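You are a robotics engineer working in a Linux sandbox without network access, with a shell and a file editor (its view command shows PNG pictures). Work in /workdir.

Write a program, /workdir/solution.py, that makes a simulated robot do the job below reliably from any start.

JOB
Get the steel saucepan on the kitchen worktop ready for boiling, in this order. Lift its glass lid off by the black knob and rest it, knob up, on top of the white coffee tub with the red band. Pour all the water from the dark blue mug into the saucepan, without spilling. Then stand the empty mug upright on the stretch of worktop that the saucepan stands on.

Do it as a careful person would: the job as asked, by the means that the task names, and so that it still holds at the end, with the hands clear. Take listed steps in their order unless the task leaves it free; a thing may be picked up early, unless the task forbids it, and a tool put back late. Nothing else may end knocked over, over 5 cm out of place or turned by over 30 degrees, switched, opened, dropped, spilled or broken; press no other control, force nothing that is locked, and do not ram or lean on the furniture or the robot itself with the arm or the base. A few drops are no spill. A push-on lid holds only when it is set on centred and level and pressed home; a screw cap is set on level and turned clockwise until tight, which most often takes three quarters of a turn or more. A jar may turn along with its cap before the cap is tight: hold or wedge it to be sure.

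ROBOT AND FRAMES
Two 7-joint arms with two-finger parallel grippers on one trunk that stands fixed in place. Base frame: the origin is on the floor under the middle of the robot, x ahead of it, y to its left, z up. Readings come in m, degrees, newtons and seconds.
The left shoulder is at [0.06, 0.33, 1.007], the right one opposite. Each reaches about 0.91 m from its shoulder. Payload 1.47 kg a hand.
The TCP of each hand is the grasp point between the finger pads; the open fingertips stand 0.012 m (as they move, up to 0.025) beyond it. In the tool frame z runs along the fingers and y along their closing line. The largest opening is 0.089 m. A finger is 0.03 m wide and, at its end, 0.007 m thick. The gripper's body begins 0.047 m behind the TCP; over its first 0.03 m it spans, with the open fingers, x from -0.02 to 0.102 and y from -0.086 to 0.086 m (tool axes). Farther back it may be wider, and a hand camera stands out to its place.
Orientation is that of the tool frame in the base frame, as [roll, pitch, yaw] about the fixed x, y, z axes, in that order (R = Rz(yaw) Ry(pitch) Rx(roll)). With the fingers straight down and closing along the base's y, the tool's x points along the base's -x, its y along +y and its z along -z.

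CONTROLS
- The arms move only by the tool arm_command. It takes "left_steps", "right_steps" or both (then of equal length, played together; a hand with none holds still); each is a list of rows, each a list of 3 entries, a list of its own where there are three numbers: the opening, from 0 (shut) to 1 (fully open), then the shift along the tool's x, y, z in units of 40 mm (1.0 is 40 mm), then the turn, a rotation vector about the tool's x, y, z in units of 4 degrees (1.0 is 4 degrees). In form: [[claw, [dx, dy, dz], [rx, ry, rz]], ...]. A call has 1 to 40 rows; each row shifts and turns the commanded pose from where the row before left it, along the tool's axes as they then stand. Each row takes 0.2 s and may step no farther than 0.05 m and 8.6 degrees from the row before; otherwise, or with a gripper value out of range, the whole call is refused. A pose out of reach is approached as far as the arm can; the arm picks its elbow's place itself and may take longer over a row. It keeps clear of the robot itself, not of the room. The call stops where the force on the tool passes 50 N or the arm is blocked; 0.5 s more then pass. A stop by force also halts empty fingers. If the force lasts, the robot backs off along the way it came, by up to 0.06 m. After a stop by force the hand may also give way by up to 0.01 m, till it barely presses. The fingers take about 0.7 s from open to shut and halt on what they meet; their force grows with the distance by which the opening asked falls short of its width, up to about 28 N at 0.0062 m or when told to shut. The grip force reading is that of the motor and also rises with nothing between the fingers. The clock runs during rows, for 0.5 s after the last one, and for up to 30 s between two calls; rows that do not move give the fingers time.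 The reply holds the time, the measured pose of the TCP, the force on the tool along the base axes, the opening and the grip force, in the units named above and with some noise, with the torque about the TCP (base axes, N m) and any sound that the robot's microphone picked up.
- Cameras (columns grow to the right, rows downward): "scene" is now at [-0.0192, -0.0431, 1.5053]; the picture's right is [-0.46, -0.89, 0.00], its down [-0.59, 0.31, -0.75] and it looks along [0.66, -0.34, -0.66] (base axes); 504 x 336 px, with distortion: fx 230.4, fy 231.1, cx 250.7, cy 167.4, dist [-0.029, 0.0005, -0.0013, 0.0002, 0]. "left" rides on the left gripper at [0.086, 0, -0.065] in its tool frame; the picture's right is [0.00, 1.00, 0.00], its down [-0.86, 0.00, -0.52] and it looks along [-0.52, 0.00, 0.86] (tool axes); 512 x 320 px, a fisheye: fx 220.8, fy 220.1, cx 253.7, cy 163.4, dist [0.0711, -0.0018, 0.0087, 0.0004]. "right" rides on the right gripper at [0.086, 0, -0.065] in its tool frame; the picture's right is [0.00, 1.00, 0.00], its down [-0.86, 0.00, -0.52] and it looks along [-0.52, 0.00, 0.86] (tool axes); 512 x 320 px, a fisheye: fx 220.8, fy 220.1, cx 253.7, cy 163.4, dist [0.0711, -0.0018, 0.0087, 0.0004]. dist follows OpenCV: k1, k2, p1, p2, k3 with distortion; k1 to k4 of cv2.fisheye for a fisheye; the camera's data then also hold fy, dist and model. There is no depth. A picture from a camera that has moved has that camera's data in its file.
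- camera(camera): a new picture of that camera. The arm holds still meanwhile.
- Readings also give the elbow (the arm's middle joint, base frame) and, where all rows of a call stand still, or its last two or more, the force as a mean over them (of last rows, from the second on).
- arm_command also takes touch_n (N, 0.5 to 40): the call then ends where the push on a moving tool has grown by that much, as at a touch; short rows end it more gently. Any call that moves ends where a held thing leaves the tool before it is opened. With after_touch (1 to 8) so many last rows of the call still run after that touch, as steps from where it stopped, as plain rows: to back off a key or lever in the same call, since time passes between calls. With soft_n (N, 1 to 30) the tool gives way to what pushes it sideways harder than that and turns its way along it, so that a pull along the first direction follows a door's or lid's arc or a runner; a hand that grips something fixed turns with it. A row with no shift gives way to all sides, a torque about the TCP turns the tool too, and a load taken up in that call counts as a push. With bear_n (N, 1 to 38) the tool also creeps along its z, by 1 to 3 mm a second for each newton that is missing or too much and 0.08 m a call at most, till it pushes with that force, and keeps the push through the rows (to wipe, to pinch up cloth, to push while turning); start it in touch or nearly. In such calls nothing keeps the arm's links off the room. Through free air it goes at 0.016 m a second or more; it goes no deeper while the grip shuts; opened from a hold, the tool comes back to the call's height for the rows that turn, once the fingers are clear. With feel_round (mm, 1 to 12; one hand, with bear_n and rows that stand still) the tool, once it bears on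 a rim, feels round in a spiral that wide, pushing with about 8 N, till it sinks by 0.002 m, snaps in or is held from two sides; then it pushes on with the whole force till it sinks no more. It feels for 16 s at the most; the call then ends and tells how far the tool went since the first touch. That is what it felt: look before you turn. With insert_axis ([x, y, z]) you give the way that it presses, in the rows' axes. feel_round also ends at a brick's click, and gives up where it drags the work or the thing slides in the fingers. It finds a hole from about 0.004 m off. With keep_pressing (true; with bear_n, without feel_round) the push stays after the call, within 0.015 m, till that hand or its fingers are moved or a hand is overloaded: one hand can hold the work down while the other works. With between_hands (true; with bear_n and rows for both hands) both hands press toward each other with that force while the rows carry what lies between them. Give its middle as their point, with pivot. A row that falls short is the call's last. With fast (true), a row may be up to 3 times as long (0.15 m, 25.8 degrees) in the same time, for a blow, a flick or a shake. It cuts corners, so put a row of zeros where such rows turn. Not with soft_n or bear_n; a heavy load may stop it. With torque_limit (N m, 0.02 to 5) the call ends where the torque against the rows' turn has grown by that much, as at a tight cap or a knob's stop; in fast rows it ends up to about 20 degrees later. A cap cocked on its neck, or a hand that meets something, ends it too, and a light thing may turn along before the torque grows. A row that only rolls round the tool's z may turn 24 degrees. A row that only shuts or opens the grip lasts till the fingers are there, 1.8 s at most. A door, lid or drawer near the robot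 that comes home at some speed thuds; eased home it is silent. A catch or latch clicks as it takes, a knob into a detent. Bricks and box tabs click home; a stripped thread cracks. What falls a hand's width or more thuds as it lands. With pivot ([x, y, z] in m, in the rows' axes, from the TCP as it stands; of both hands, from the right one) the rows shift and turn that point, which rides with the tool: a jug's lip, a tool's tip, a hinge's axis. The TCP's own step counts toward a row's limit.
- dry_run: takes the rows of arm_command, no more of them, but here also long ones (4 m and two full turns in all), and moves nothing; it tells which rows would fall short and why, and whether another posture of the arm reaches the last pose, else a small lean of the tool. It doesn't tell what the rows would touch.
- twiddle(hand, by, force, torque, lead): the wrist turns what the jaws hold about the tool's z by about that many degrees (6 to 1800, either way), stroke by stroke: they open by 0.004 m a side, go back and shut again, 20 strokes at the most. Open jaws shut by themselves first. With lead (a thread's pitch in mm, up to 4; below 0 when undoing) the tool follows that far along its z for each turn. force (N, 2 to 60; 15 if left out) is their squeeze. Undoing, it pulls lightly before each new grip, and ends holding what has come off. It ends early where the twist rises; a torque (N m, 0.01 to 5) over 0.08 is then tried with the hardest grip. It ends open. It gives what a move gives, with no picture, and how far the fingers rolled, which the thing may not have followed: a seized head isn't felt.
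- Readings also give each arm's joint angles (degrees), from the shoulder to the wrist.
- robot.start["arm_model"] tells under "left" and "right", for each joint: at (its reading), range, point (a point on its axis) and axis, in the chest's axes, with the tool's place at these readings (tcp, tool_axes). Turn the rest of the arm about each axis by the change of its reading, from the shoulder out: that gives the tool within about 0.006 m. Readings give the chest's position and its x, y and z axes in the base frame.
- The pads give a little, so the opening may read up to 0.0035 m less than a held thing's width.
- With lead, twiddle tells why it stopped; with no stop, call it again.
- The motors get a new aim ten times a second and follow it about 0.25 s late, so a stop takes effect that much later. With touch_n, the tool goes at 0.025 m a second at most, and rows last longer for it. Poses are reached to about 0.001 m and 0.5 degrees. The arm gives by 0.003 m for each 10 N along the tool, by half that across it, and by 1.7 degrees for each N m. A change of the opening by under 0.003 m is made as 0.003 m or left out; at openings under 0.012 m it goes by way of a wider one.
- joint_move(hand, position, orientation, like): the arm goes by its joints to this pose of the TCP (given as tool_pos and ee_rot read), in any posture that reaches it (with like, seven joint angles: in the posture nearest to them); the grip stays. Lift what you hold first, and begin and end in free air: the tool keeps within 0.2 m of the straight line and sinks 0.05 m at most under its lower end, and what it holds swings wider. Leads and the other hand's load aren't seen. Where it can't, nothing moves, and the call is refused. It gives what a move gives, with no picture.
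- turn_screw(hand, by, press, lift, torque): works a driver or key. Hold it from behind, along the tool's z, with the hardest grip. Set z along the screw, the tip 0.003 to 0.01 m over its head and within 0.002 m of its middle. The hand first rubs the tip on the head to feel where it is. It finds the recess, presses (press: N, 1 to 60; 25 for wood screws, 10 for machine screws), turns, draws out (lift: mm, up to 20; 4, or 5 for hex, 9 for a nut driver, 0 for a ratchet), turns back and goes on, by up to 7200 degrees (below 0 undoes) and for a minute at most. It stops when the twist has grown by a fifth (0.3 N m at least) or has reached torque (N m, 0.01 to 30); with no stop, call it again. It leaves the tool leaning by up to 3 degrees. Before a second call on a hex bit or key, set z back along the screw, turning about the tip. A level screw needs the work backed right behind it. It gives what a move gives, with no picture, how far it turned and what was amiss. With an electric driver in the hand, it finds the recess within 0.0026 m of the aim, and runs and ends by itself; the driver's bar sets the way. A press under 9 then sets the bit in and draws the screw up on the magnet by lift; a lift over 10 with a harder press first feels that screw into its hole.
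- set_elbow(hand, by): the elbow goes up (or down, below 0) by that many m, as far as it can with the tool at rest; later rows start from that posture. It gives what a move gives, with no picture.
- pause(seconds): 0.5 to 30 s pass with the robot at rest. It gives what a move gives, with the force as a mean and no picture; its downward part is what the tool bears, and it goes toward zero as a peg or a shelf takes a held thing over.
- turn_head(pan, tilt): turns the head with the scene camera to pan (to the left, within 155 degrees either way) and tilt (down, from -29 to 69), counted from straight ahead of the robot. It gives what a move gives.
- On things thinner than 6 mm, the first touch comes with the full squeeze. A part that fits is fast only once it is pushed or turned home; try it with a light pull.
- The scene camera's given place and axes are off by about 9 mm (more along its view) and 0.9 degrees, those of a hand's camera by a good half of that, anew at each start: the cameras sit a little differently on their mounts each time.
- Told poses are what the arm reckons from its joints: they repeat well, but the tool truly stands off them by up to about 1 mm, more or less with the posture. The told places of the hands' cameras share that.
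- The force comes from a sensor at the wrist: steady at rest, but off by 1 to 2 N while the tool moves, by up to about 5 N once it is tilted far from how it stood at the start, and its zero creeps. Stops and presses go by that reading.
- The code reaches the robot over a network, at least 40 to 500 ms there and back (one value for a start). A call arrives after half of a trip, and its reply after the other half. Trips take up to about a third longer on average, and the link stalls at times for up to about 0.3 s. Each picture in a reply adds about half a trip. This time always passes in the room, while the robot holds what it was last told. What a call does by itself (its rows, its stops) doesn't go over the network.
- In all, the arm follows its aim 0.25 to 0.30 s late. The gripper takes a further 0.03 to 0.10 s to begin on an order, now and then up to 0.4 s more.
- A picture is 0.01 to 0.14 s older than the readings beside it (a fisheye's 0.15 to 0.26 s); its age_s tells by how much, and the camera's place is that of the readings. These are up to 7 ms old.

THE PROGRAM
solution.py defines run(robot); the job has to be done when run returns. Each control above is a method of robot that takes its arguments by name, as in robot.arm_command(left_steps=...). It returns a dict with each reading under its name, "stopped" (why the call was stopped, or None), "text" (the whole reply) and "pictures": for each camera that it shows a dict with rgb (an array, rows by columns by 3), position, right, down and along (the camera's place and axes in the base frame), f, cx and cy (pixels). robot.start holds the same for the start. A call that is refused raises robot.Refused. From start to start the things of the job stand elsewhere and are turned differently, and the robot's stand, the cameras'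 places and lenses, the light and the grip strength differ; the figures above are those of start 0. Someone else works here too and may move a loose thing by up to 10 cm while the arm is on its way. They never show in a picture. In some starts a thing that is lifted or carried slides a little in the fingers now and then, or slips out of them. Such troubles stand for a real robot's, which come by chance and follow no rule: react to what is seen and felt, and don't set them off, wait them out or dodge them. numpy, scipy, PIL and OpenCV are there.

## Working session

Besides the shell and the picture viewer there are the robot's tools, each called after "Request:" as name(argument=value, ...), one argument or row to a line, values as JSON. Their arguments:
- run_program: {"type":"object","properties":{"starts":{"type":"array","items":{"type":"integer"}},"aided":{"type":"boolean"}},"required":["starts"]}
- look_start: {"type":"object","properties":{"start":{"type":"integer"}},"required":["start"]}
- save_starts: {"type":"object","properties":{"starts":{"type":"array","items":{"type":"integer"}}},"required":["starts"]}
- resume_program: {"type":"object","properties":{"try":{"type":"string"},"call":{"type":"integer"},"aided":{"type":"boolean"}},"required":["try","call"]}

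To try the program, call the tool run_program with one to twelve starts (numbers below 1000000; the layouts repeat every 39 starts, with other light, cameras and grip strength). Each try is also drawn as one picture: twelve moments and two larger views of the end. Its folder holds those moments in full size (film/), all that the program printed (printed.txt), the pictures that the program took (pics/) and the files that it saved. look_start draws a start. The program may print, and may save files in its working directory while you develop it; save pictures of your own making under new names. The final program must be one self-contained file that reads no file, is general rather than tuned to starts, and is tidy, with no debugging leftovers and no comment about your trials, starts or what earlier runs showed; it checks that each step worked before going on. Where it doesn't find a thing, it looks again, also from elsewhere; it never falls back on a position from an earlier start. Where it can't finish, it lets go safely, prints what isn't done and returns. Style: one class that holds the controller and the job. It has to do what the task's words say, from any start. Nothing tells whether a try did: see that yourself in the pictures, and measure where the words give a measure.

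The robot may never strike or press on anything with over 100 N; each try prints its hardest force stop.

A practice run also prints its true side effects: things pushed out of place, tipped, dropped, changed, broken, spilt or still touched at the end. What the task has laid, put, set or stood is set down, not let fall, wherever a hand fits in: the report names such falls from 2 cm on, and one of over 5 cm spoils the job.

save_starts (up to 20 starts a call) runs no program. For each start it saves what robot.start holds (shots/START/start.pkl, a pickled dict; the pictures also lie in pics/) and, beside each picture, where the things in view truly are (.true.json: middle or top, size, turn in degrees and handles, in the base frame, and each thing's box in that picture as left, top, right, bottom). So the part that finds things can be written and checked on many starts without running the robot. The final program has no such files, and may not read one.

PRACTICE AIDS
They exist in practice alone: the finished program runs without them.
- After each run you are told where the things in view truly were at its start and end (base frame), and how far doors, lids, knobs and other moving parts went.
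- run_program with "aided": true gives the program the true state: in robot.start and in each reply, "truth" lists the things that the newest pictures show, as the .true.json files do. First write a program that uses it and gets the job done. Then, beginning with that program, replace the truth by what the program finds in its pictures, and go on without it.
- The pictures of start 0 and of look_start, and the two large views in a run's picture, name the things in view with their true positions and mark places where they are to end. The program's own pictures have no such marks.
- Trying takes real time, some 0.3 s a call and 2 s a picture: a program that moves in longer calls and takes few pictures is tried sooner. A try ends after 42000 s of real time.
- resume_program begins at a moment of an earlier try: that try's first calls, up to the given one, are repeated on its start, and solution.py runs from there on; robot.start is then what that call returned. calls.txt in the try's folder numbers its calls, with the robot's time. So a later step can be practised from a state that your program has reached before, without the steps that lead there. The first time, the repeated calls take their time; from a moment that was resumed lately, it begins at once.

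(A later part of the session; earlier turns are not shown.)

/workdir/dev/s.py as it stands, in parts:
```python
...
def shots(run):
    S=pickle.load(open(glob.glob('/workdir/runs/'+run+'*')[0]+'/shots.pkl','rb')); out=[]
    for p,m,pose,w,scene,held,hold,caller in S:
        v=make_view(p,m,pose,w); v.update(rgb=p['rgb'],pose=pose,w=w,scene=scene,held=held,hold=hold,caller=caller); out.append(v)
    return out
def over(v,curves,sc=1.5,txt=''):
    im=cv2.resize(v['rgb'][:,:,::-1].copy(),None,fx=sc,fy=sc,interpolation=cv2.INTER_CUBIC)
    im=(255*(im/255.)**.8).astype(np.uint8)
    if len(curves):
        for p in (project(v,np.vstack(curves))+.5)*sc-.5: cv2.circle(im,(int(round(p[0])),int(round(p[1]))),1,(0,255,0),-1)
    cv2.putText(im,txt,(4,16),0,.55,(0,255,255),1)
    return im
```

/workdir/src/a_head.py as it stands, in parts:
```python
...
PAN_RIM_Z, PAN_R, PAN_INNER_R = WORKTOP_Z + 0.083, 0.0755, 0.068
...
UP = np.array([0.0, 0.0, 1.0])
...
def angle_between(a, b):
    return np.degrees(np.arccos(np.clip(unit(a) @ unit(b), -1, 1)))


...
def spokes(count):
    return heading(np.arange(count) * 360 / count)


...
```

```bash
cd /workdir && cat src/c_find.py src/d_plan.py
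```

```text
# ---------------------------------------------------------------- finding the things

def axis_of(parameters):
    return unit(np.array([parameters[3], parameters[4], 1.0]))


def lid_circles(x):
    knob, axis = x[:3], axis_of(x)
    ring = knob - KNOB_OVER_RING * axis
    return [(knob + 0.004 * axis, axis, KNOB_R - 0.001, 1, -1), (knob - 0.004 * axis, axis, KNOB_R - 0.001, 1, 1),
            (ring, axis, LID_GLASS_R, 1, 0), (ring - 0.002 * axis, axis, LID_R, 0, 0)]


def fit_lid(views, knob, slack):
    """The knob's middle and the lid's axis, given about where the knob is; None if no lid is there."""
    knob = fit_circles(views, "grey", lambda x: lid_circles(np.r_[x, 0, 0])[:2], knob, (6, 3, 2), slack)[0]
    leans = grid((0, 0), 0.75, 0.03, [1.0])[:, :, 0]
    axes = unit(leans)[..., None, :]
    out = unit(spokes(40) - axes * np.sum(spokes(40) * axes, axis=-1, keepdims=True))
    scores = 0
    for view in views:
        glass, steel, rim, beyond = (seen(view, "light", knob - KNOB_OVER_RING * axes + radius * out)
                                     for radius in (LID_GLASS_R - 0.002, LID_GLASS_R + 0.002, LID_R - 0.003, LID_R + 0.002))
        scores = scores + evidence(steel - glass, 0.3) + evidence(abs(rim - beyond), 0.3)
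    fits = [fit_circles(views, "grey", lid_circles, np.r_[knob, lean[:2]], (3, 2, 2), np.r_[slack, 0.05, 0.05])
            for lean in [UP, *peaks(leans, scores, 2, 0)]]
    x, share = max(fits, key=lambda fit: fit[1])
    if DEBUG: print("  lid", x, [round(f[1], 2) for f in fits])
    return (x[:3], axis_of(x)) if share > 0.6 else None


def find_lid(views, near, reach, heights):
    """Looks for a dark knob at one of these heights with the lid's steel ring round it."""
    places = grid(near, reach, 0.004, heights)
    shades = np.array([seen(view, "light", places) for view in views])
    dark = np.sum(shades < -0.45, axis=0) >= min(2, len(views))
    scores = np.zeros(dark.shape)
    for view in views:
        steps = -ring_step(view, "light", places[dark], 0.009, 0.025, 8)
        scores[dark] += (evidence(steps, 0.6) + evidence(np.sort(steps, axis=-1)[:, :2], 0.6)) / 2 / len(views)
    slack = np.array([0.01, 0.01, 0.001 if len(heights) == 1 else 0.01])
    for knob in peaks(places, scores, 4, 0.3):
        if DEBUG: print("  knob", knob, scores[(places == knob).all(-1)])
        lid = fit_lid(views, knob, slack)
        if lid:
            return lid
    return None


def tub_circles(x):
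    return [(at_height(x, TUB_TOP_Z), UP, TUB_R - 0.001, -1, -1), (at_height(x, BAND_HIGH_Z), UP, BAND_R + 0.0025, -1, 1),
            (at_height(x, BAND_LOW_Z), UP, BAND_R - 0.002, 1, 1)]


def find_tub(views, near, reach):
    """Looks for a red band with white below it; gives the middle of the tub's top."""
    places = grid(near, reach, 0.005, [TUB_TOP_Z])[:, :, 0]
    scores = 0
    for view in views:
        band = np.fmin(*(seen(view, "red", facing(view, places, BAND_R, BAND_LOW_Z + dz)) for dz in (0.008, 0.026)))
        wall = seen(view, "white", facing(view, places, BAND_R - 0.002, BAND_LOW_Z - 0.010))
        top = seen(view, "white", places[..., None, :] + 0.055 * spokes(8))
        scores = scores + evidence(np.minimum(band / 0.8, wall / 1.0), 1) * (2 + evidence(top - 0.8, 0.3)) / 3 / len(views)
    for place in peaks(places, scores, 3, 0.3):
        x, share = fit_circles(views, "white", tub_circles, place[:2], (8, 5, 3, 2))
        if DEBUG: print("  tub", x, scores[(places == place).all(-1)], share)
        if share > 0.45:
            return at_height(x, TUB_TOP_Z)
    return None


def find_mug(views, near, reach):
    """Looks for an upright mug, white inside and dark blue outside; gives the middle of its rim."""
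    places = grid(near, reach, 0.0025, [MUG_RIM_Z])[:, :, 0]
    scores = np.mean([evidence(ring_step(view, "light", places, MUG_INNER_R - 0.004, MUG_R - 0.001), 0.5)
                      for view in views], axis=0)
    for place in peaks(places, scores, 4, 0.3):
        x, share = fit_circles(views, "grey", lambda x: [(x, UP, MUG_INNER_R, -1, 0)], place, (4, 2, 2),
                               np.array([0.01, 0.01, 0.001]))
        light = middle_value([seen(view, "light", facing(view, x, MUG_R - 0.001, x[2] - 0.004)) for view in views])
        blue = middle_value([seen(view, "blue", x + (MUG_R - 0.001) * spokes(24)) for view in views])
        if DEBUG: print("  mug", x, scores[(places == place).all(-1)], share, light, blue)
        if share > 0.6 and light < -0.25 and blue > 0.02:
            return x
    return None


def fit_held_mug(view, rim, axis, closing):
    """The rim's middle and the axis of the mug in the hand, where it may have slid or swung; None if unseen."""
    frame = np.column_stack([unit(np.cross(closing, axis)), unit(np.cross(axis, np.cross(closing, axis))), axis])
    tries = np.array([(ahead, 0, slide, lean, 0) for ahead in np.arange(-0.02, 0.021, 0.002)
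                      for slide in np.arange(-0.034, 0.017, 0.002) for lean in np.arange(-0.5, 0.51, 0.1)])
    axes = unit(tries[:, 3:] @ frame.T[:2] + axis)[:, None]
    out = spokes(24) @ frame.T
    out = unit(out - axes * np.sum(out * axes, axis=-1, keepdims=True))
    inside, on_rim = (seen(view, "light", rim + (tries[:, :3] @ frame.T)[:, None] + radius * out)
                      for radius in (MUG_INNER_R - 0.002, MUG_R - 0.001))
    scores = evidence(inside - on_rim, 0.8) - 0.25 * abs(tries[:, 3])
    x, share = fit_circles([view], "grey", lambda x: [(rim + frame @ x[:3], frame @ axis_of(x), MUG_INNER_R, -1, 0)],
                           tries[np.argmax(scores)], (6, 4, 2, 2))
    if DEBUG: print("  held mug", x, share)
    return (rim + frame @ x[:3], frame @ axis_of(x)) if share > 0.6 else None


def find_pan(views, near, reach):
    """Looks for the two edges of the open pan's steel rim; gives its middle.

    Steps are averaged along the arc before they count, which cancels the worktop's speckle.
    """
    places = grid(near, reach, 0.002, [PAN_RIM_Z])[:, :, 0]
    scores = 0
    for view, radius in itertools.product(views, (PAN_INNER_R, PAN_R)):
        steps = ring_step(view, "light", places, radius - 0.002, radius + 0.002, 72)
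        in_sight = np.maximum(np.mean(~np.isnan(steps), axis=-1), 0.45)
        steps = uniform_filter1d(np.nan_to_num(np.clip(steps, -0.3, 0.3)), 7, mode="wrap")
        scores = scores + evidence(abs(steps), 0.15) / in_sight / (2 * len(views))
    if DEBUG: print("  pan", [(p[:2], round(float(scores[(places == p).all(-1)][0]), 2)) for p in peaks(places, scores, 3, 0.2)])
    return next(iter(peaks(places, scores, 1, 0.68)), None)


def find_handle(view, mug):
    """The azimuth at which a dark bar stands out from the mug, seen from above; None if there is none."""
    spans = np.linspace((0.047, 0.018), (0.072, 0.026), 8)
    out = heading(AZIMUTHS)[:, None]
    points = mug + spans[:, :1] * out - spans[:, 1:] * UP
    aside = 0.011 * unit(np.cross(points - view["at"], out))
    left, on, right = (seen(view, "light", points + s * aside) for s in (-1, 0, 1))
    scores = evidence(np.minimum(left, right) - on, 0.7)
    return AZIMUTHS[np.argmax(scores)] if scores.max() > 0.3 else None


def find_front_edge(view, mug, others):
    """The worktop's edge near the mug, seen from above, as a point on it and the inward direction."""
    depths = np.arange(0.0, 0.25, 0.003)
    inward = heading(AZIMUTHS)[:, None, None]
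    along = np.cross(inward, UP) * np.linspace(-0.14, 0.14, 36)[:, None]
    points = at_height(mug, WORKTOP_Z) - depths[:, None, None] * inward + along
    steps = seen(view, "red", points - 0.005 * inward) - seen(view, "red", points + 0.005 * inward)
    scores = evidence(steps, 0.15)
    for thing in others:
        scores[np.sum((thing - points[:, :, 0]) * inward[:, 0], axis=-1) < 0.03] = 0
    i, j = np.unravel_index(np.argmax(scores), scores.shape)
    if DEBUG: print("  edge", AZIMUTHS[i], depths[j], scores[i, j], np.sort(scores[abs(wrap(AZIMUTHS - AZIMUTHS[i])) > 15].ravel())[-1])
    return (points[i, j].mean(axis=0), inward[i, 0, 0]) if scores[i, j] > 0.2 else None


def find_clutter(sightings, near):
    """Points over the worktop that look strongly coloured in every view, as does the worktop under them.

    sightings pairs each view with where the mug then stood, since it hides what lies behind it.
    """
    places = grid(near, 0.27, 0.006, WORKTOP_Z + np.array([0.003, 0.03, 0.055, 0.08, 0.105]))
    colours = np.array([pixel_values(behind_mug(view, "colour", mug, UP), project(view, places))
                        for view, mug in sightings])
    filled = (np.sum(colours > 0.75, axis=0) >= 2) & ~np.any(colours <= 0.3, axis=0)
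    filled = minimum_filter(filled, (2, 2, 1))
    return places[filled & maximum_filter(filled[:, :, :1], (5, 5, 1))]


DEBUG = True
# ---------------------------------------------------------------- planning

OPEN_HAND = hand_points(FULL_OPENING)
SIDE_AZIMUTHS = np.arange(-60, 11, 5.0)
TOP_AZIMUTHS = np.arange(-90, 76, 5.0)
SIDE_STANDOFF, TOP_STANDOFF, KNOB_STANDOFF = 0.08, 0.07, 0.06
MUG_LIFT = 0.115
POUR_TILT = 114


def handle_points(mug, handle):
    return placed(box_skin((MUG_R, MUG_HANDLE_REACH), (-0.006, 0.006), (-0.070, -0.012), 0.012), (mug, spin(UP, handle)))


def thing_points(name, point):
    return np.vstack([point + np.interp(z, cone[:2], cone[2:]) * spokes(32) + z * UP
                      for cone in SHAPES[name] for z in np.linspace(*cone[:2], int((cone[1] - cone[0]) / 0.012) + 2)])


def clearance(scene, points, but=()):
    """How near the points come to the things and the clutter of the scene, leaving out those named in but."""
    least = 0.05
    for name in set(SHAPES) & set(scene) - set(but):
        out, z = level_distance(points, scene[name]), points[:, 2] - scene[name][2]
        for low, high, low_radius, high_radius in SHAPES[name]:
            gaps = np.maximum(out - np.interp(z, (low, high), (low_radius, high_radius)), np.maximum(z - high, low - z))
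            least = min(least, gaps.min())
    if "clutter" in scene:
        least = min(least, scene["clutter"].query(points, distance_upper_bound=0.06)[0].min() - 0.008)
    return least


def in_reach(pose):
    wrist = pose[0] - WRIST_BACK * pose[1][:, 2] - SHOULDER
    along = wrist @ pose[1][:, 2]
    return np.hypot(along, np.sqrt(wrist @ wrist - along ** 2) - WRIST_ASIDE) < ARM_LENGTH - 0.012


def backed_off(pose, distance):
    """The pose drawn back along the fingers; a nearly level hand keeps its height."""
    along = pose[1][:, 2]
    return shifted(pose, -distance * (along if along[2] < -0.25 else unit(along * [1, 1, 0])))


def knob_grasp(knob, axis, azimuth, pitch):
    axes = tipping(UP, axis) @ aim(azimuth, pitch)
    return knob + axes @ (0.003, 0, -0.014), axes


def side_grasp(mug, azimuth):
    return mug - 0.048 * UP - 0.006 * heading(azimuth), aim(azimuth, 10)


def top_grasp(mug, azimuth):
    return mug - 0.018 * UP, aim(azimuth, 50)


def hand_room(scene, grasp, standoff, lift, but):
    """The open hand's clearance as it comes to a grasp and rises from it; below zero if that is out of reach."""
    poses = [backed_off(grasp, standoff), backed_off(grasp, standoff / 2), grasp, shifted(grasp, lift * UP)]
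    if not all(in_reach(pose) for pose in poses):
        return -1.0
    return clearance(scene, np.vstack([placed(OPEN_HAND, pose) for pose in poses]), but)


def side_rooms(scene, mug):
    return np.array([hand_room(scene, side_grasp(mug, azimuth), SIDE_STANDOFF, MUG_LIFT, ["mug"])
                     for azimuth in SIDE_AZIMUTHS])


def side_merits(scene, mug, handle, rooms, leeway):
    """How well the mug can be taken for pouring from each side azimuth: the handle has to point away."""
    off = wrap(handle - SIDE_AZIMUTHS)
    lifted = clearance(scene, np.vstack([handle_points(mug + z * UP, handle) for z in (0.05, MUG_LIFT)]), ["mug"])
    merits = 50 * np.minimum(rooms, 0.02) + 25 * min(lifted, 0.015) - 0.3 * (off / 50) ** 2 - abs(SIDE_AZIMUTHS + 10) / 200
    return np.where((rooms > 0.005) & (lifted > 0.002) & (abs(off) <= leeway), merits, -np.inf)


def top_holds(handle, leeway):
    """From which top azimuths the handle points within leeway of ahead or back, clear of the fingers."""
    return abs(wrap(2 * (handle - TOP_AZIMUTHS))) <= 2 * leeway


def depth_inside(scene, points):
    """How far points are behind the worktop's front edge."""
    return (points - scene["edge"][0]) @ scene["edge"][1]


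def turning_strokes(scene, mug, handle, spot, leeway):
    """The first of the fewest turning strokes at spot after which the mug can be taken from the side.

    Returns the merit of that plan, and the hand's azimuths at the stroke's start and end.
    """
    def hand_free(place):
        return np.array([hand_room(scene, top_grasp(place, azimuth), TOP_STANDOFF, 0.01, ["mug"]) > 0.006
                         for azimuth in TOP_AZIMUTHS])

    handles = handle + 5 * np.arange(72)
    way = np.linspace(mug, spot, 4)
    tight = min(0.005, clearance(scene, handle_points(mug, handle), ["mug"]) - 0.001)
    if clearance(scene, np.vstack([handle_points(place, handle) for place in way]), ["mug"]) < tight:
        return -np.inf, None
    handle_free = [clearance(scene, handle_points(spot, h), ["mug"]) > tight for h in handles]
    free = hand_free(spot)
    starts = np.all([hand_free(place) for place in way], axis=0) & top_holds(handle, leeway)
    reached = {0: (0.0, None)}
    for _ in range(3):
        for state, (cost, first) in list(reached.items()):
            begins = np.flatnonzero(free & top_holds(handles[state], leeway) if first else starts)
            for begin, sense in itertools.product(begins, (-1, 1)):
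                end = begin
                while 0 <= end < len(free) and free[end] and handle_free[(state + end - begin) % 72]:
                    stroke, after = (TOP_AZIMUTHS[begin], TOP_AZIMUTHS[end]), (state + end - begin) % 72
                    effort = cost + 0.5 + abs(stroke[1] - stroke[0]) / 1000 + max(abs(a + 10) for a in stroke) / 200
                    if after not in reached or not reached[after][1] or effort < reached[after][0]:
                        reached[after] = effort, first or stroke
                    end += sense
    rooms = side_rooms(scene, spot)
    return max(((side_merits(scene, spot, handles[state], rooms, 40).max() - cost, first)
                for state, (cost, first) in reached.items() if first), default=(-np.inf, None))


def plan_turn(scene, mug, handle, leeway):
    """Where to turn the mug, at its place or a roomier one close by, and the stroke; None if there is no way."""
    spots = grid(mug, 0.09, 0.01, [mug[2]])[:, :, 0]
    gaps = [level_distance(spots, scene["pan"]) - PAN_R, level_distance(spots, scene["tub"]) - TUB_R,
            scene["clutter"].query(spots - 0.02 * UP)[0]]
    room = np.where(depth_inside(scene, spots) > 0.04, np.min(gaps, axis=0), 0)
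    choices = [mug] + [spots.reshape(-1, 3)[np.argmax(room - price * level_distance(spots, mug))] for price in (0.6, 0.3, 0)]
    best = -np.inf, None
    for spot in np.unique(np.round(choices, 5), axis=0):
        merit, stroke = turning_strokes(scene, mug, handle, spot, leeway)
        merit -= 4 * level_distance(spot, mug)
        if merit > best[0]:
            best = merit, (spot, stroke)
    return best[1]


def plan_stand(scene, near, handle_off):
    """A free place by the pan to stand the mug, well behind the edge, and the side azimuth to do it from."""
    spots = grid(near, 0.16, 0.01, [MUG_RIM_Z]).reshape(-1, 3)
    to_pan, to_tub = level_distance(spots, scene["pan"]), level_distance(spots, scene["tub"])
    merits = 12 * np.minimum(depth_inside(scene, spots), 0.075) - 4 * to_pan - level_distance(spots, near)
    fit = (depth_inside(scene, spots) > 0.045) & (to_pan > 0.16) & (to_tub > 0.135)
    best = -np.inf, None
    for i in [i for i in np.argsort(-merits) if fit[i]][:150]:
        if merits[i] + 1 < best[0]:
            break
        for azimuth in SIDE_AZIMUTHS[::2]:
            mug = np.vstack([thing_points("mug", spots[i]), handle_points(spots[i], azimuth + handle_off)])
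            room = clearance(scene, np.vstack([mug, mug + MUG_LIFT * UP]), ["mug"])
            if merits[i] + 50 * room > best[0]:
                room = min(room, 0.02, hand_room(scene, side_grasp(spots[i], azimuth), SIDE_STANDOFF, MUG_LIFT, ["mug"]))
                merit = merits[i] + 50 * room - abs(azimuth + 20) / 400
                if room > 0.006 and merit > best[0]:
                    best = merit, (spots[i], azimuth)
    return best[1]


def pouring_poses(pan, azimuth, hold, load):
    """Tool poses for each whole degree of tilt, with the lip near the pan's middle and as low as is safe.

    hold is the mug's rim and axis in tool axes, load the points of the hand and the mug in tool axes.
    The mug tips to the left about the hand's azimuth, the way in which the wrist has room to roll.
    """
    axes = aim(azimuth, 10)
    axes = tipping(axes @ hold[1], UP) @ axes
    left = heading(azimuth + 90)
    lip = hold[0] + MUG_R * axes.T @ left
    poses = []
    for tilt in range(POUR_TILT + 1):
        tipped = spin(heading(azimuth), -tilt) @ axes
        pose = pan - 0.015 * left - tipped @ lip, tipped
        points = placed(load, pose)
        over_opening = np.clip(PAN_INNER_R - 0.01 - level_distance(points, pan), 0, 0.02)
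        poses.append(shifted(pose, np.max(PAN_RIM_Z + 0.012 - over_opening - points[:, 2]) * UP))
    return poses
```

```bash
cd /workdir && cat src/e_job.py
```

```text
# ---------------------------------------------------------------- the job

FINDERS = {"pan": find_pan, "tub": find_tub, "mug": find_mug}
LOOKOUTS = [(np.array(place), aim(azimuth, pitch)) for place, azimuth, pitch in (
    ((0.36, -0.25, 1.18), 0, 45), ((0.40, -0.36, 1.20), 15, 28), ((0.43, -0.22, 1.20), 0, 25),
    ((0.44, -0.06, 1.20), -25, 30), ((0.44, -0.02, 1.25), 0, 35), ((0.44, -0.17, 1.27), -15, 40),
    ((0.37, -0.43, 1.22), 5, 35))]
WORK_AREA = np.array([0.64, -0.23]), 0.36
LOOKOUT_POSTURE = [0, -50, 5, 140, 0, 40, 0]
HOME = np.array([0.51, -0.06, 1.24]), aim(-10, 60)
HOME_POSTURE = np.array([-2, -3, 39, 83, -19, 78, 48])
LEFT_PARKING = np.array([0.32, 0.33, 1.27])
KNOB_OPENING = 0.75
PEEK_TILT = 21
ATTEMPTS = 12


class SaucepanJob:
    """Controls the robot and does the job. A step that fails raises RuntimeError and is tried afresh."""

    def __init__(self, robot):
        self.robot = robot
        self.readings = dict(robot.start)
        self.grip = 1.0
        self.mount = None        # how the hand's camera really sits
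        self.scene = {}          # where the things last were seen
        self.sightings = []      # views, each with where the mug then stood
        self.lid_axis = UP
        self.handle = None       # azimuth of the mug's handle
        self.held = None         # "lid" or "mug"
        self.hold = None         # its point and axis, in tool axes
        self.held_handle = None  # the points of the held mug's handle, in tool axes
        self.held_width = None
        self.taken_at = None     # where its point was, and the tool's axes, when it was taken
        self.full_weight = None
        self.undone = ["the lid is not on the tub", "the water is not poured", "the mug is not stood down"]

    # ---- moving

    def pose(self, hand="right"):
        return (np.array(self.readings[hand + "_tool_pos"]),
                Rotation.from_euler("xyz", self.readings[hand + "_ee_rot"], degrees=True).as_matrix())

    def rows(self, poses, hand="right"):
        rows = []
        for (place, axes), (next_place, next_axes) in zip([self.pose(hand)] + poses, poses):
            turn = Rotation.from_matrix(axes.T @ next_axes).as_rotvec(degrees=True)
            rows.append([self.grip if hand == "right" else 1.0,
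                         (axes.T @ (next_place - place) / 0.04).tolist(), (turn / 4).tolist()])
        return rows

    def follow(self, poses, touch=None, hand="right"):
        """Plays the poses, one a row, and lets the arm settle. With touch (N), tells whether it met something."""
        poses = poses + [poses[-1]] * 2
        options = {} if touch is None else {"touch_n": touch}
        for first in range(0, len(poses), 40):
            reply = self.robot.arm_command(**{hand + "_steps": self.rows(poses[first:first + 40], hand)}, **options)
            self.readings.update(reply)
            if DEBUG: self.log(reply)
            if self.held and self.width() < self.held_width - 0.012 or "left the tool" in (reply["stopped"] or ""):
                raise RuntimeError(f"the {self.held} slipped out of the fingers")
            if reply["stopped"] and touch is not None:
                return True
            if reply["stopped"]:
                raise RuntimeError("the arm was stopped: " + reply["stopped"])
        if np.linalg.norm(self.pose(hand)[0] - poses[-1][0]) > 0.008 or np.trace(self.pose(hand)[1].T @ poses[-1][1]) < 2.995:
            raise RuntimeError("the arm fell short of a pose")
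        return False

    def move(self, *goals, gently=False):
        """Goes straight from goal to goal; a held thing is carried slowly."""
        step, turn = (0.008, 2) if gently else {None: (0.04, 7), "lid": (0.02, 4), "mug": (0.016, 4)}[self.held]
        poses = [self.pose()]
        for goal in goals:
            poses += between(poses[-1], goal, step, turn, eased=bool(self.held))
        self.follow(poses[1:])

    def feel(self, goal, force):
        """Goes slowly toward goal and tells whether something was touched on the way."""
        return self.follow(between(self.pose(), goal, 0.005, 2), touch=force)

    def body(self):
        """The points of the hand and of what it holds, in tool axes."""
        points = [hand_points(self.width())]
        if self.held:
            point, axis = self.hold
            points.append(placed(thing_points(self.held, np.zeros(3)), (point, tipping(UP, axis))))
        if self.held == "mug":
            points.append(self.held_handle)
        return np.vstack(points)

    def travel(self, goal):
        """Goes to goal, rising first as far as it takes to pass over the things."""
        start, body = self.pose(), self.body()

        def room(poses):
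            return clearance(self.scene, np.vstack([placed(body, pose) for pose in poses]), [self.held])

        wanted = min(0.02, room([start, goal]) - 0.002)
        for z in np.arange(min(start[0][2], goal[0][2]), 1.24, 0.015):
            up, over = (shifted(pose, max(0, z - pose[0][2]) * UP) for pose in (start, goal))
            if room(between(up, over, 0.015, 4)) >= wanted:
                self.move(up, over, goal)
                return
        raise RuntimeError("there is no clear way for the hand")

    def repose(self, pose, posture):
        """Goes by the joints to pose, in the posture nearest to the given one."""
        orientation = Rotation.from_matrix(pose[1]).as_euler("xyz", degrees=True)
        self.readings.update(self.robot.joint_move(hand="right", position=pose[0].tolist(),
                                                   orientation=orientation.tolist(), like=posture))
        if DEBUG: self.log(self.readings)

    def go_home(self):
        """Goes to free air and there unwinds the arm in small hops, so that its elbow does not wander."""
        self.travel(HOME)
        angles = np.array(self.readings["right_joint angles"])
        hops = int(abs(HOME_POSTURE - angles).max() / 30)
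        for posture in np.linspace(angles, HOME_POSTURE, hops + 1)[1:]:
            with contextlib.suppress(self.robot.Refused):
                self.repose(HOME, posture.tolist())

    def width(self):
        return self.readings["right_gripper_width"]

    def set_grip(self, grip):
        self.grip = grip
        self.readings.update(self.robot.arm_command(right_steps=[[grip, [0, 0, 0], [0, 0, 0]]] * 3))

    def weigh(self):
        """The load on the tool (N), with the sensor's offset in it."""
        self.readings.update(self.robot.pause(seconds=0.6))
        return -self.readings["right_ft_force"][2]

    # ---- looking

    def picture(self):
        return self.robot.camera(camera="right")["pictures"]["right"]

    def look(self):
        return make_view(self.picture(), self.mount, self.pose(), self.width())

    def find_all(self, views):
        """Notes whichever of the things these views show."""
        lid = find_lid(views, *WORK_AREA, [PAN_RIM_Z + KNOB_OVER_RING + 0.001])
        for name, point in (("lid", lid and lid[0]), ("pan", lid and at_height(lid[0], PAN_RIM_Z)),
                            ("tub", find_tub(views, *WORK_AREA)), ("mug", find_mug(views, *WORK_AREA))):
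            if point is not None:
                self.scene[name] = point
        if "mug" in self.scene:
            self.sightings += [(view, self.scene["mug"]) for view in views]

    def survey(self):
        """Parks the left arm, learns how the right hand's camera sits, and finds the things."""
        left = self.pose("left")
        self.follow(between(left, (LEFT_PARKING, left[1]), 0.04, 7), hand="left")
        self.repose(LOOKOUTS[0], LOOKOUT_POSTURE)
        shots = []
        for lookout in LOOKOUTS:
            self.move(lookout)
            shots.append((self.picture(), self.pose()))
            if len(shots) >= 4:
                self.mount = find_mount([picture for picture, _ in shots], self.pose())
            if self.mount is not None:
                self.find_all([make_view(picture, self.mount, pose, FULL_OPENING) for picture, pose in shots[-4:]])
            if set(SHAPES) <= set(self.scene):
                return
        raise RuntimeError("not seen: " + ", ".join(sorted(set(SHAPES) - set(self.scene))))

    def seek(self, name, find):
        """Looks from one lookout after another until find makes the thing out in the newest views."""
        self.go_home()
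        views = []
        for lookout in LOOKOUTS:
            self.travel(lookout)
            views.append(self.look())
            found = find(views[-3:], *WORK_AREA) if len(views) >= 3 else None
            if found is not None:
                return found
        raise RuntimeError(f"the {name} is not to be seen")

    def see(self, name, view):
        """Finds a thing in one view, near where it last was, and notes its place; tells how far it has moved."""
        old = self.scene[name]
        if name == "lid":
            point, axis = find_lid([view], old, 0.12, [old[2]]) or (None, None)
        else:
            point = FINDERS[name]([view], old, 0.13)
        if point is None:
            raise RuntimeError(f"the {name} is not where it was")
        if name == "lid":
            self.lid_axis = axis if angle_between(axis, UP) > 4 else UP
            if level_distance(old, self.scene["pan"]) < 0.01:
                self.scene["pan"] = at_height(point, PAN_RIM_Z)
        self.scene[name] = point
        if DEBUG: print("see", name, point)
        return np.linalg.norm(point - old)

    def renew(self, name, view):
        """Like see, but looks round for a thing that this view does not show."""
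        try:
            return self.see(name, view)
        except RuntimeError:
            self.scene[name] = self.seek(name, FINDERS[name])
            return np.inf

    # ---- taking and putting down

    def take(self, name, grasp, standoff, opening, widths, stray):
        """Grips a thing. grasp() is the pose for its newest place; it may be found stray away from the plan."""
        planned = self.scene[name]
        self.grip = opening
        for _ in range(3):
            self.travel(backed_off(grasp(), standoff))
            moved = self.see(name, self.look())
            if np.linalg.norm(self.scene[name] - planned) > stray:
                raise RuntimeError(f"the {name} has been moved")
            if moved < 0.012:
                break
        self.move(backed_off(grasp(), standoff - 0.015))
        try:
            if self.feel(grasp(), 4):
                raise RuntimeError(f"the hand met something on its way to the {name}")
            self.check_between_fingers(name)
            self.set_grip(0.0)
            if not widths[0] < self.width() < widths[1]:
                raise RuntimeError(f"the fingers missed the {name}")
        except RuntimeError:
            self.set_grip(opening)
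            self.move(backed_off(self.pose(), standoff))
            raise
        place, axes = self.pose()
        self.taken_at = self.scene[name], axes
        self.held, self.held_width = name, self.width()
        self.hold = axes.T @ (self.scene[name] - place), axes.T @ (self.lid_axis if name == "lid" else UP)
        if name == "mug":
            self.held_handle = (handle_points(self.scene["mug"], self.handle) - place) @ axes

    def check_between_fingers(self, name):
        """Makes sure by a last look that the thing has stayed where the hand now is."""
        found = self.fit_held(name, self.look(), self.scene[name], self.lid_axis if name == "lid" else UP)
        if found is None or np.linalg.norm(found[0] - self.scene[name]) > 0.008:
            raise RuntimeError(f"the {name} is not between the fingers")

    def fit_held(self, name, view, point, axis):
        if name == "lid":
            return fit_lid([view], point, np.array([0.005, 0.005, 0.002]))
        return fit_held_mug(view, point, axis, self.pose()[1][:, 1])

    def measure_hold(self):
        """Sees how the held thing now lies in the fingers, since it may slide; gives the view."""
        view, (place, axes) = self.look(), self.pose()
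        found = self.fit_held(self.held, view, place + axes @ self.hold[0], axes @ self.hold[1])
        if found is None:
            raise RuntimeError(f"the {self.held} is not to be made out in the hand")
        self.hold = axes.T @ (found[0] - place), axes.T @ found[1]
        if DEBUG: print("hold", self.hold[0] * 1000, angle_between(found[1], UP))
        return view

    def holding_at(self, point, axes):
        """The tool pose, turned about like axes, in which the held thing is upright with its point there."""
        axes = tipping(axes @ self.hold[1], UP) @ axes
        return point - axes @ self.hold[0], axes

    def put_down(self, goal, opening, standoff, force=3):
        """Lowers the held thing from just above goal until it stands, lets go, and draws back."""
        if not self.feel(shifted(goal, -0.012 * UP), force):
            raise RuntimeError(f"the {self.held} did not come to rest where it should")
        self.release(opening, standoff)

    def release(self, opening, standoff):
        self.scene[self.held] = placed(self.hold[0], self.pose())
        self.held = None
        self.set_grip(opening)
        self.move(backed_off(self.pose(), standoff), gently=True)

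    def recover(self):
        """After a failed step: puts what is still held back where it was taken, and opens the hand."""
        if self.held and self.width() > self.held_width - 0.012:
            try:
                goal = self.holding_at(*self.taken_at)
                self.travel(shifted(goal, 0.04 * UP))
                self.put_down(goal, 1.0, SIDE_STANDOFF)
            except RuntimeError as trouble:
                print("While putting back:", trouble)
        if self.held and self.width() < self.held_width - 0.012:
            self.held = None
            self.move(shifted(self.pose(), np.clip(1.16 - self.pose()[0][2], 0, 0.1) * UP))
        if not self.held:
            self.set_grip(1.0)

    def insist(self, step):
        """Repeats a step until it tells that it is done. It is told whether it has just failed."""
        failed = False
        for _ in range(ATTEMPTS):
            try:
                if step(failed):
                    return
                failed = False
            except (RuntimeError, self.robot.Refused) as trouble:
                print("Trying again:", trouble)
                failed = True
                self.recover()
                if self.held:
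                    raise
        raise RuntimeError("too many attempts")

    # ---- the lid

    def lid_step(self, again):
        """Carries the lid onto the tub; tells whether it then lies there level and centred."""
        if again:
            heights = np.arange(WORKTOP_Z + 0.03, TUB_TOP_Z + 0.07, 0.007)
            self.scene["lid"], self.lid_axis = self.seek("lid", lambda *search: find_lid(*search, heights))
        on_tub = self.scene["tub"] + KNOB_OVER_FOOT * UP
        for azimuth, pitch in ((-10, 32), (0, 32), (5, 24), (10, 16), (-30, 32), (-45, 45), (20, 45), (0, 60)):
            def grasp():
                return knob_grasp(self.scene["lid"], self.lid_axis, azimuth, pitch)

            if (in_reach(shifted(knob_grasp(on_tub, UP, azimuth, pitch), 0.025 * UP))
                    and hand_room(self.scene, grasp(), KNOB_STANDOFF, 0.05, ["lid"]) > 0.005):
                break
        else:
            raise RuntimeError("the lid or the tub is out of reach")
        self.take("lid", grasp, KNOB_STANDOFF, KNOB_OPENING, (0.028, 0.042), 0.13)
        self.move(shifted(self.pose(), 0.03 * UP), gently=True)
        self.measure_hold()
        axes = aim(azimuth, pitch)
        lookout = at_height(self.scene["lid"], on_tub[2] + 0.025)
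        gap = level_distance(lookout, on_tub)
        self.travel(self.holding_at(lookout, axes))
        if gap < 0.15:
            self.travel(self.holding_at(on_tub + 0.025 * UP - 0.18 * heading(azimuth), axes))
        self.see("tub", self.look())
        on_tub = self.scene["tub"] + KNOB_OVER_FOOT * UP
        self.travel(self.holding_at(on_tub + 0.025 * UP, axes))
        self.measure_hold()
        self.move(self.holding_at(on_tub + 0.018 * UP, axes), gently=True)
        self.put_down(self.holding_at(on_tub, axes), KNOB_OPENING, KNOB_STANDOFF, 4)
        return self.lid_on_tub()

    def lid_on_tub(self):
        """Looks from the front of the tub at whether the lid lies level and centred on it."""
        self.grip = 1.0
        self.travel((self.scene["tub"] + 0.09 * UP - 0.17 * heading(-15), aim(-15, 25)))
        view = self.look()
        self.see("tub", view)
        self.scene["lid"] = at_height(self.scene["lid"], TUB_TOP_Z + KNOB_OVER_FOOT)
        self.see("lid", view)
        off = self.scene["lid"] - self.scene["tub"] - KNOB_OVER_FOOT * UP
        if DEBUG: print("lid off", off, self.lid_axis)
        return np.hypot(*off[:2]) < 0.018 and abs(off[2]) < 0.01 and angle_between(self.lid_axis, UP) < 10

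    # ---- the mug

    def look_down_on_mug(self):
        """Finds the mug, its handle, the worktop's edge and the clutter round it from straight above."""
        for azimuth in (-15, -15, 10, -40):
            place = at_height(self.scene["mug"], 1.18) - 0.035 * heading(azimuth)
            poses = [(place, aim(azimuth, pitch)) for pitch in (55, 45, 35, 25)]
            self.travel(next((pose for pose in poses if in_reach(pose)), poses[-1]))
            view = self.look()
            if self.renew("mug", view) > 0.03:
                continue
            mug = self.scene["mug"]
            self.handle = find_handle(view, mug)
            edge = self.scene.get("edge") or find_front_edge(view, mug, [self.scene["pan"], self.scene["tub"]])
            if self.handle is not None and edge is not None:
                self.scene["edge"] = edge
                self.sightings.append((view, mug))
                clutter = find_clutter(self.sightings, mug)
                self.scene["clutter"] = KDTree(clutter[depth_inside(self.scene, clutter) > 0])
                return view
        raise RuntimeError("the mug's handle or the worktop's edge is not to be seen")

    def turn_mug(self):
        """Takes the mug from above and turns it, just off the worktop, so that its handle points away."""
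        mug = self.scene["mug"]
        plan = plan_turn(self.scene, mug, self.handle, 45) or plan_turn(self.scene, mug, self.handle, 55)
        if plan is None:
            raise RuntimeError("there is no room to take the mug")
        spot, (first, last) = plan
        if DEBUG: print("turn", plan)
        self.take("mug", lambda: top_grasp(self.scene["mug"], first), TOP_STANDOFF, 1.0, (0.068, 0.084), 0.008)
        lifted = shifted(self.pose(), 0.008 * UP)
        place, axes = shifted(lifted, (spot - mug) * [1, 1, 0])
        self.move(lifted, (place, axes), gently=True)
        self.move((place, spin(UP, last - first) @ axes))
        self.put_down(shifted(self.pose(), -0.008 * UP), 1.0, TOP_STANDOFF)

    def mug_step(self, again):
        """Turns the mug if it has to, else pours from it and stands it down; tells when all that is done."""
        if again:
            self.go_home()
        view = self.look_down_on_mug()
        mug = self.scene["mug"]
        if len(self.undone) == 1 and depth_inside(self.scene, mug) > MUG_FOOT_R and level_distance(mug, self.scene["pan"]) < 0.26:
            return True
        self.renew("pan", view)
        merits = side_merits(self.scene, mug, self.handle, side_rooms(self.scene, mug), 52)
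        if not np.isfinite(merits.max()):
            self.turn_mug()
            self.go_home()
            return False
        azimuth = SIDE_AZIMUTHS[np.argmax(merits)]
        handle_off = wrap(self.handle - azimuth)
        if DEBUG: print("side", azimuth, handle_off)
        self.take("mug", lambda: side_grasp(self.scene["mug"], azimuth), SIDE_STANDOFF, 1.0, (0.068, 0.084), 0.008)
        self.move(shifted(self.pose(), MUG_LIFT * UP))
        if len(self.undone) > 1:
            self.pour()
        stand = plan_stand(self.scene, mug, handle_off)
        if stand is None:
            raise RuntimeError("there is no free place for the mug")
        spot, azimuth = stand
        self.travel(self.holding_at(spot + 0.03 * UP, aim(azimuth, 10)))
        self.measure_hold()
        self.move(self.holding_at(spot + 0.012 * UP, aim(azimuth, 10)), gently=True)
        self.put_down(self.holding_at(spot, aim(azimuth, 10)), 1.0, SIDE_STANDOFF)
        return False

    def plan_pour(self):
        """Pouring poses that the arm can follow and that keep clear of the other things."""
        if self.hold[0] @ self.hold[1] < 0.03:
            raise RuntimeError("the mug has slid down so far that the water would run over a finger")
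        pan, body = self.scene["pan"], self.body()
        for offset in (-12, 0, -25, 12):
            poses = pouring_poses(pan, azimuth_of(pan - SHOULDER) + offset, self.hold, body)
            swept = np.vstack([placed(body, pose) for pose in poses[::9]])
            if (clearance(self.scene, swept, ["mug", "pan"]) > 0.01
                    and not self.robot.dry_run(right_steps=self.rows(poses[::9])).get("right hand would fall short")):
                return poses
        raise RuntimeError("there is no room to pour")

    def aim_pour(self):
        """Tips the mug a little, looks past it at whether the pan is still there, and gives the pouring poses."""
        poses = self.plan_pour()
        for _ in range(3):
            away = unit((poses[PEEK_TILT][0] - self.scene["pan"]) * [1, 1, 0])
            self.move(shifted(poses[PEEK_TILT], 0.01 * UP + 0.02 * away - 0.04 * unit(poses[0][1][:, 2] * [1, 1, 0])))
            view = self.measure_hold()
            place, axes = self.pose()
            view["light"] = behind_mug(view, "light", place + axes @ self.hold[0], axes @ self.hold[1])
            moved = self.see("pan", view)
            poses = self.plan_pour()
            if moved < 0.015:
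                return poses
        raise RuntimeError("the pan does not stay in its place")

    def pour(self):
        """Empties the held mug into the pan in one even turn, brisk enough that no water runs down its side."""
        self.measure_hold()
        upright = shifted(self.plan_pour()[0], 0.02 * UP)
        self.travel(upright)
        if self.full_weight is None:
            self.full_weight = self.weigh()
        if DEBUG: print("weight", self.full_weight)
        poses = self.aim_pour()
        self.move(poses[PEEK_TILT])
        try:
            self.follow(poses[PEEK_TILT + 3::3])
            self.robot.pause(seconds=2)
            self.measure_hold()
            tilt = angle_between(self.pose()[1] @ self.hold[1], UP)
        finally:
            if self.width() > self.held_width - 0.012:
                reached = np.argmax([np.trace(self.pose()[1].T @ axes) for _, axes in poses])
                self.follow([shifted(pose, 0.005 * UP) for pose in poses[reached::-5]])
        self.move(upright)
        lighter = self.full_weight - self.weigh()
        if DEBUG: print("lighter", lighter)
        if tilt < 100 or lighter < 0.15:
            raise RuntimeError("the water has not left the mug")
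        self.undone.remove("the water is not poured")

    # ---- the whole

    def log(self, reply):
        r = self.readings
        print("%.0f" % r["time_s"], r["right_tool_pos"], "F", r["right_ft_force"], "w", r["right_gripper_width"],
              [int(a) for a in r["right_joint angles"]], "E", np.round(r["right_elbow"], 2), (reply.get("stopped") or "")[:60], file=LOG)

    def run(self):
        try:
            self.survey()
            self.insist(self.lid_step)
            self.undone.remove("the lid is not on the tub")
            self.insist(self.mug_step)
            self.undone.remove("the mug is not stood down")
            self.travel(HOME)
        except (RuntimeError, self.robot.Refused) as trouble:
            print("Giving up:", trouble)
        print("Not done: " + "; ".join(self.undone) if self.undone else "Done.")


def run(robot):
    SaucepanJob(robot).run()
```

```bash
cd /workdir && ls && ls dev && cat dev/sum.py dev/s.py dev/dbg_head.py dev/dbg_tail.py dev/lg.sh && ls runs 2>/dev/null | tail -30
```

```text
__pycache__
dev
pics
runs
shots
solution.py
src
start0
build.sh
dbg_head.py
dbg_tail.py
e1.py
e2.py
e3.py
e4.py
ed.py
f1.py
f2.py
f3.py
g1.py
g2.py
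g3.py
h1.py
h2.py
h3.py
h4.py
k.py
k1.py
lg.sh
lib.py
log.py
m0.png
m1.png
m1.py
m2.png
m2.py
m3.png
mont.py
ov.py
p1.py
p2.py
refcal.pkl
s.py
sheet.py
show.py
sum.py
t.py
tab.py
v.png
v2.png
vis.py
x.py
import sys,glob,re
for pat in sys.argv[1:]:
  for d in sorted(glob.glob('/workdir/runs/'+pat+'*')):
    try: L=open(d+'/log.txt').read()
    except: continue
    f=lambda r:[float(x) for x in re.findall(r,L)]
    lid=[max(eval(x)) for x in re.findall(r'  lid \[.*?\] (\[.*?\])',L)]
    pan=[re.findall(r'\), ([\d.]+)\)',x)[:2] for x in re.findall(r'  pan .*',L)]
    hm=f(r'held mug \[.*?\] ([\d.]+)'); tub=f(r'tub \[.*?\] \[.*?\] ([\d.]+)'); tubs=f(r'tub \[.*?\] \[([\d.]+)')
    holds=[round(float(x)) for x in re.findall(r'hold \[ *(-?[\d.]+)',L)]
    ez=min(f(r'E \[ *\S+ +\S+ +([\d.]+)'))
    print(d.split('/')[-1],'lid %.2f'%min(lid),'tub %.2f/%.2f'%(min(tubs),min(tub)),'hm %.2f'%min(hm or [0]),'pan',' '.join('/'.join(p) for p in pan[:3]),'lighter',[round(x,1) for x in f(r'lighter (\S+)')],holds,'Ez',ez,re.findall(r'side (.*)',L),re.findall(r'turn .*\), \((.*)\)\)',L))
exec(open('/workdir/dev/t.py').read())
def shots(run):
    S=pickle.load(open(glob.glob('/workdir/runs/'+run+'*')[0]+'/shots.pkl','rb')); out=[]
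    for p,m,pose,w,scene,held,hold,caller in S:
        v=make_view(p,m,pose,w); v.update(rgb=p['rgb'],pose=pose,w=w,scene=scene,held=held,hold=hold,caller=caller); out.append(v)
    return out
def over(v,curves,sc=1.5,txt=''):
    im=cv2.resize(v['rgb'][:,:,::-1].copy(),None,fx=sc,fy=sc,interpolation=cv2.INTER_CUBIC)
    im=(255*(im/255.)**.8).astype(np.uint8)
    if len(curves):
        for p in (project(v,np.vstack(curves))+.5)*sc-.5: cv2.circle(im,(int(round(p[0])),int(round(p[1]))),1,(0,255,0),-1)
    cv2.putText(im,txt,(4,16),0,.55,(0,255,255),1)
    return im
import builtins, pickle, traceback
LOG = open("log.txt", "w", buffering=1)
np.set_printoptions(precision=4, suppress=True, linewidth=170, legacy="1.25")
def print(*a, file=None):
    builtins.print(*a, file=LOG)
    if file is None and a and isinstance(a[0], str) and a[0][:4] in ("Tryi", "Givi", "Not ", "Done", "Whil"): builtins.print(*a)
_look = SaucepanJob.look
SHOTS = []
def look(self):
    p = self.picture(); SHOTS.append((p, self.mount, self.pose(), self.width(), dict((k, v) for k, v in self.scene.items() if k != "clutter"), self.held, self.hold, traceback.extract_stack()[-2].name))
    print("LOOK", len(SHOTS) - 1, SHOTS[-1][-1], "t=%.0f" % self.readings["time_s"])
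    return make_view(p, self.mount, self.pose(), self.width())
SaucepanJob.look = look
def run(robot):
    try: SaucepanJob(robot).run()
    finally: pickle.dump(SHOTS, open("shots.pkl", "wb"))
#!/bin/bash
# lg.sh run [from-pattern]
cut -c1-170 /workdir/runs/$1*/log.txt | awk "/${2:-.}/{f=1} f" | grep -v '^LOOK\|^see\|^  ' | sed 's/ F \[[^]]*\]//; s/stopped in row [0-9]* (right hand)://'
008_start16
010_start1
011_start11
011_start17
011_start2
011_start20
011_start22
011_start24
011_start27
011_start29
011_start3
011_start31
011_start36
011_start6
012_start16
013_start16
014_start0
014_start17
014_start2
014_start29
015_start29
015_start36
016_start1
016_start10
016_start14
016_start26
016_start35
016_start6
016_start7
016_start8
```

```bash
cd /workdir && python dev/sum.py 013 014 015 016; cat dev/t.py dev/show.py; cat > dev/pk.py <<'E'
exec(open('/workdir/dev/s.py').read())
DEBUG=False
ims=[]
for r in ['014_start17','014_start2','014_start29','015_start36','016_start1','016_start10','016_start14','016_start26','016_start35','016_start6','016_start7','016_start8']:
    for v in shots(r):
        if v['caller']=='measure_hold' and v['held']=='mug':
            t=angle_between(v['pose'][1]@v['hold'][1],UP)
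            if 15<t<30:
                ims.append(over(v,[v['scene']['pan']+PAN_R*spokes(40)],0.9,r)); break
rows=[np.hstack(ims[i:i+4]) for i in range(0,len(ims)//4*4,4)]
cv2.imwrite('/workdir/dev/v.png',np.vstack(rows))
E
python dev/pk.py
```

```text
013_start16 lid 0.78 tub 0.52/0.61 hm 0.84 pan 0.88/0.55 0.9/0.57 lighter [1.2] [-2, -3, -2, -2, 49, 49, 49, 48] Ez 1.15 ['-15.0 35.0'] []
014_start0 lid 0.77 tub 0.58/0.56 hm 0.74 pan 0.86/0.83 0.9/0.65 0.91/0.84 lighter [1.0] [-2, -2, -3, 49, 44, 44, 44] Ez 1.08 ['-60.0 -26.0', '-60.0 -26.0'] ['-55.0, 55.0', '-55.0, 55.0', '-55.0, 55.0']
014_start17 lid 0.77 tub 0.57/0.65 hm 0.94 pan 1.0/0.66 0.92/0.56 lighter [1.5] [-2, -3, 48, 48, 48, 42] Ez 1.15 ['0.0 22.0'] []
014_start2 lid 0.74 tub 0.58/0.67 hm 0.75 pan 0.82/0.58 0.84/0.7 0.78/0.7 lighter [1.4] [-2, -2, 48, 48, 44, 44] Ez 0.96 ['-45.0 -23.0'] ['-80.0, 60.0']
014_start29 lid 0.77 tub 0.57/0.68 hm 0.98 pan 0.77/0.65 0.9/0.52 0.92/0.73 lighter [1.6] [-1, -3, 47, 47, 47, 36] Ez 1.14 ['-60.0 -20.0'] ['0.0, 55.0']
015_start29 lid 0.76 tub 0.56/0.66 hm 0.97 pan 0.81/0.62 0.95/0.53 0.83/0.65 lighter [1.0] [-1, -1, 15, 15, 15, 14] Ez 1.15 ['-60.0 -24.0'] ['0.0, 55.0']
015_start36 lid 0.77 tub 0.52/0.59 hm 0.88 pan 0.91/0.65 0.84/0.62 0.84/0.6 lighter [1.5] [-2, -2, 48, 48, 48, 49] Ez 1.15 ['-10.0 6.0'] ['-10.0, -25.0', '65.0, -50.0']
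016_start1 lid 0.74 tub 0.48/0.61 hm 0.78 pan 0.87/0.55 0.73/0.58 lighter [1.1] [-2, -1, 49, 49, 47, 39] Ez 1.15 ['-60.0 -52.0'] []
016_start10 lid 0.71 tub 0.52/0.61 hm 0.84 pan 0.83/0.57 0.79/0.54 0.73/0.49 lighter [1.3] [-4, -2, -4, 48, 48, 48, 46] Ez 1.15 ['-10.0 14.0'] ['15.0, -35.0']
016_start14 lid 0.73 tub 0.57/0.59 hm 0.98 pan 0.85/0.65 0.7/0.53 lighter [1.1] [-3, -3, 48, 48, 48, 42] Ez 1.1 ['-60.0 -52.0'] []
016_start26 lid 0.81 tub 0.53/0.61 hm 0.75 pan 0.9/0.7 0.8/0.63 lighter [1.7] [-3, -2, 48, 48, 48, 48] Ez 1.15 ['-60.0 -34.0'] []
016_start35 lid 0.74 tub 0.45/0.62 hm 0.94 pan 0.86/0.55 0.79/0.53 lighter [2.2] [-2, -2, 47, 47, 47, 47] Ez 0.98 ['-5.0 49.0'] []
016_start6 lid 0.73 tub 0.49/0.70 hm 0.80 pan 0.84/0.52 0.86/0.53 0.77/0.57 lighter [1.5] [-2, -4, 49, 47, 47, 43] Ez 1.15 ['-10.0 14.0'] ['20.0, -40.0']
016_start7 lid 0.74 tub 0.53/0.60 hm 0.92 pan 0.88/0.6 0.77/0.54 lighter [1.6] [-3, -5, 49, 49, 49, 44] Ez 1.12 ['-60.0 -48.0'] []
016_start8 lid 0.68 tub 0.54/0.65 hm 0.80 pan 0.82/0.58 0.88/0.57 0.73/0.53 lighter [1.5] [-1, -1, 48, 49, 49, 49] Ez 1.15 ['-60.0 -28.0'] ['-35.0, 50.0']
import sys,glob,pickle,time,json
src=''.join(open(f).read() for f in sorted(glob.glob('/workdir/src/[a-d]_*.py')))
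exec(src)
np.set_printoptions(precision=4,suppress=True,linewidth=170)
def tool_of(c):
    A=np.array([c['right'],c['down'],c['along']]).T
    a=np.radians(31.14); B=np.array([[0,1,0],[-np.cos(a),0,-np.sin(a)],[-np.sin(a),0,np.cos(a)]]).T
    R=A@B.T; return np.array(c['position'])-R@[0.086,0,-0.065],R
def data(d):
    D=pickle.load(open(d+'/data.pkl','rb')); T={}
    for r in D:
        for t in r['truth']:
            if t['name']=='mug' and abs(t['size'][2]-.098)>.002: continue
            T[t['name']]=t
    m=T['mug']; mug=np.array(m['centre'])-0.0195*heading(m['yaw'])
    return D,dict(pan=np.array(T['saucepan lid']['centre']),mug=mug,yaw=m['yaw'],tub=np.array(T['coffee tub']['centre']))
def rtool(L): return np.array(L['right_tool_pos']),Rotation.from_euler('xyz',L['right_ee_rot'],degrees=True).as_matrix()
def sets():
    for d in sorted(glob.glob('/workdir/runs/01[01]_start*')):
        D,T=data(d); C=[r['pictures']['right'] for r in D]
        m=find_mount(C[:4],rtool(D[3]['last']))
        yield d[-7:],m,[make_view(c,m,rtool(r['last']),r['last']['right_gripper_width'])|{'rgb':c['rgb']} for c,r in zip(C,D)],T
def load(p):
    c=json.load(open(p.replace('.png','.json'))); c['rgb']=cv2.imread(p)[:,:,::-1].copy(); return c
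def draw(v,curves,sc=3,half=60,mid=None):
    uv=project(v,np.vstack(curves)); m=(uv.mean(0) if mid is None else mid)
    M=np.array([[sc,0,sc*(half-m[0])],[0,sc,sc*(half-m[1])]]); im=cv2.warpAffine(v['rgb'][:,:,::-1].copy(),M,(int(2*half*sc),)*2,flags=cv2.INTER_CUBIC)
    im=(255*(im/255.)**.7).astype(np.uint8)
    for p in uv@M[:,:2].T+M[:,2]: cv2.circle(im,(int(round(p[0])),int(round(p[1]))),1,(0,255,0),-1)
    return im
def tile(ims,cols,out='/workdir/dev/v.png'):
    ims=list(ims)
    while len(ims)%cols: ims.append(ims[0]*0)
    cv2.imwrite(out,np.vstack([np.hstack(ims[i:i+cols]) for i in range(0,len(ims),cols)]))
exec(open('/workdir/dev/s.py').read())
# show.py run scale cols idx...
S=shots(sys.argv[1]); sc=float(sys.argv[2])
tile([over(S[int(i)],[],sc,i+' '+S[int(i)]['caller']) for i in sys.argv[4:]],int(sys.argv[3]))
```

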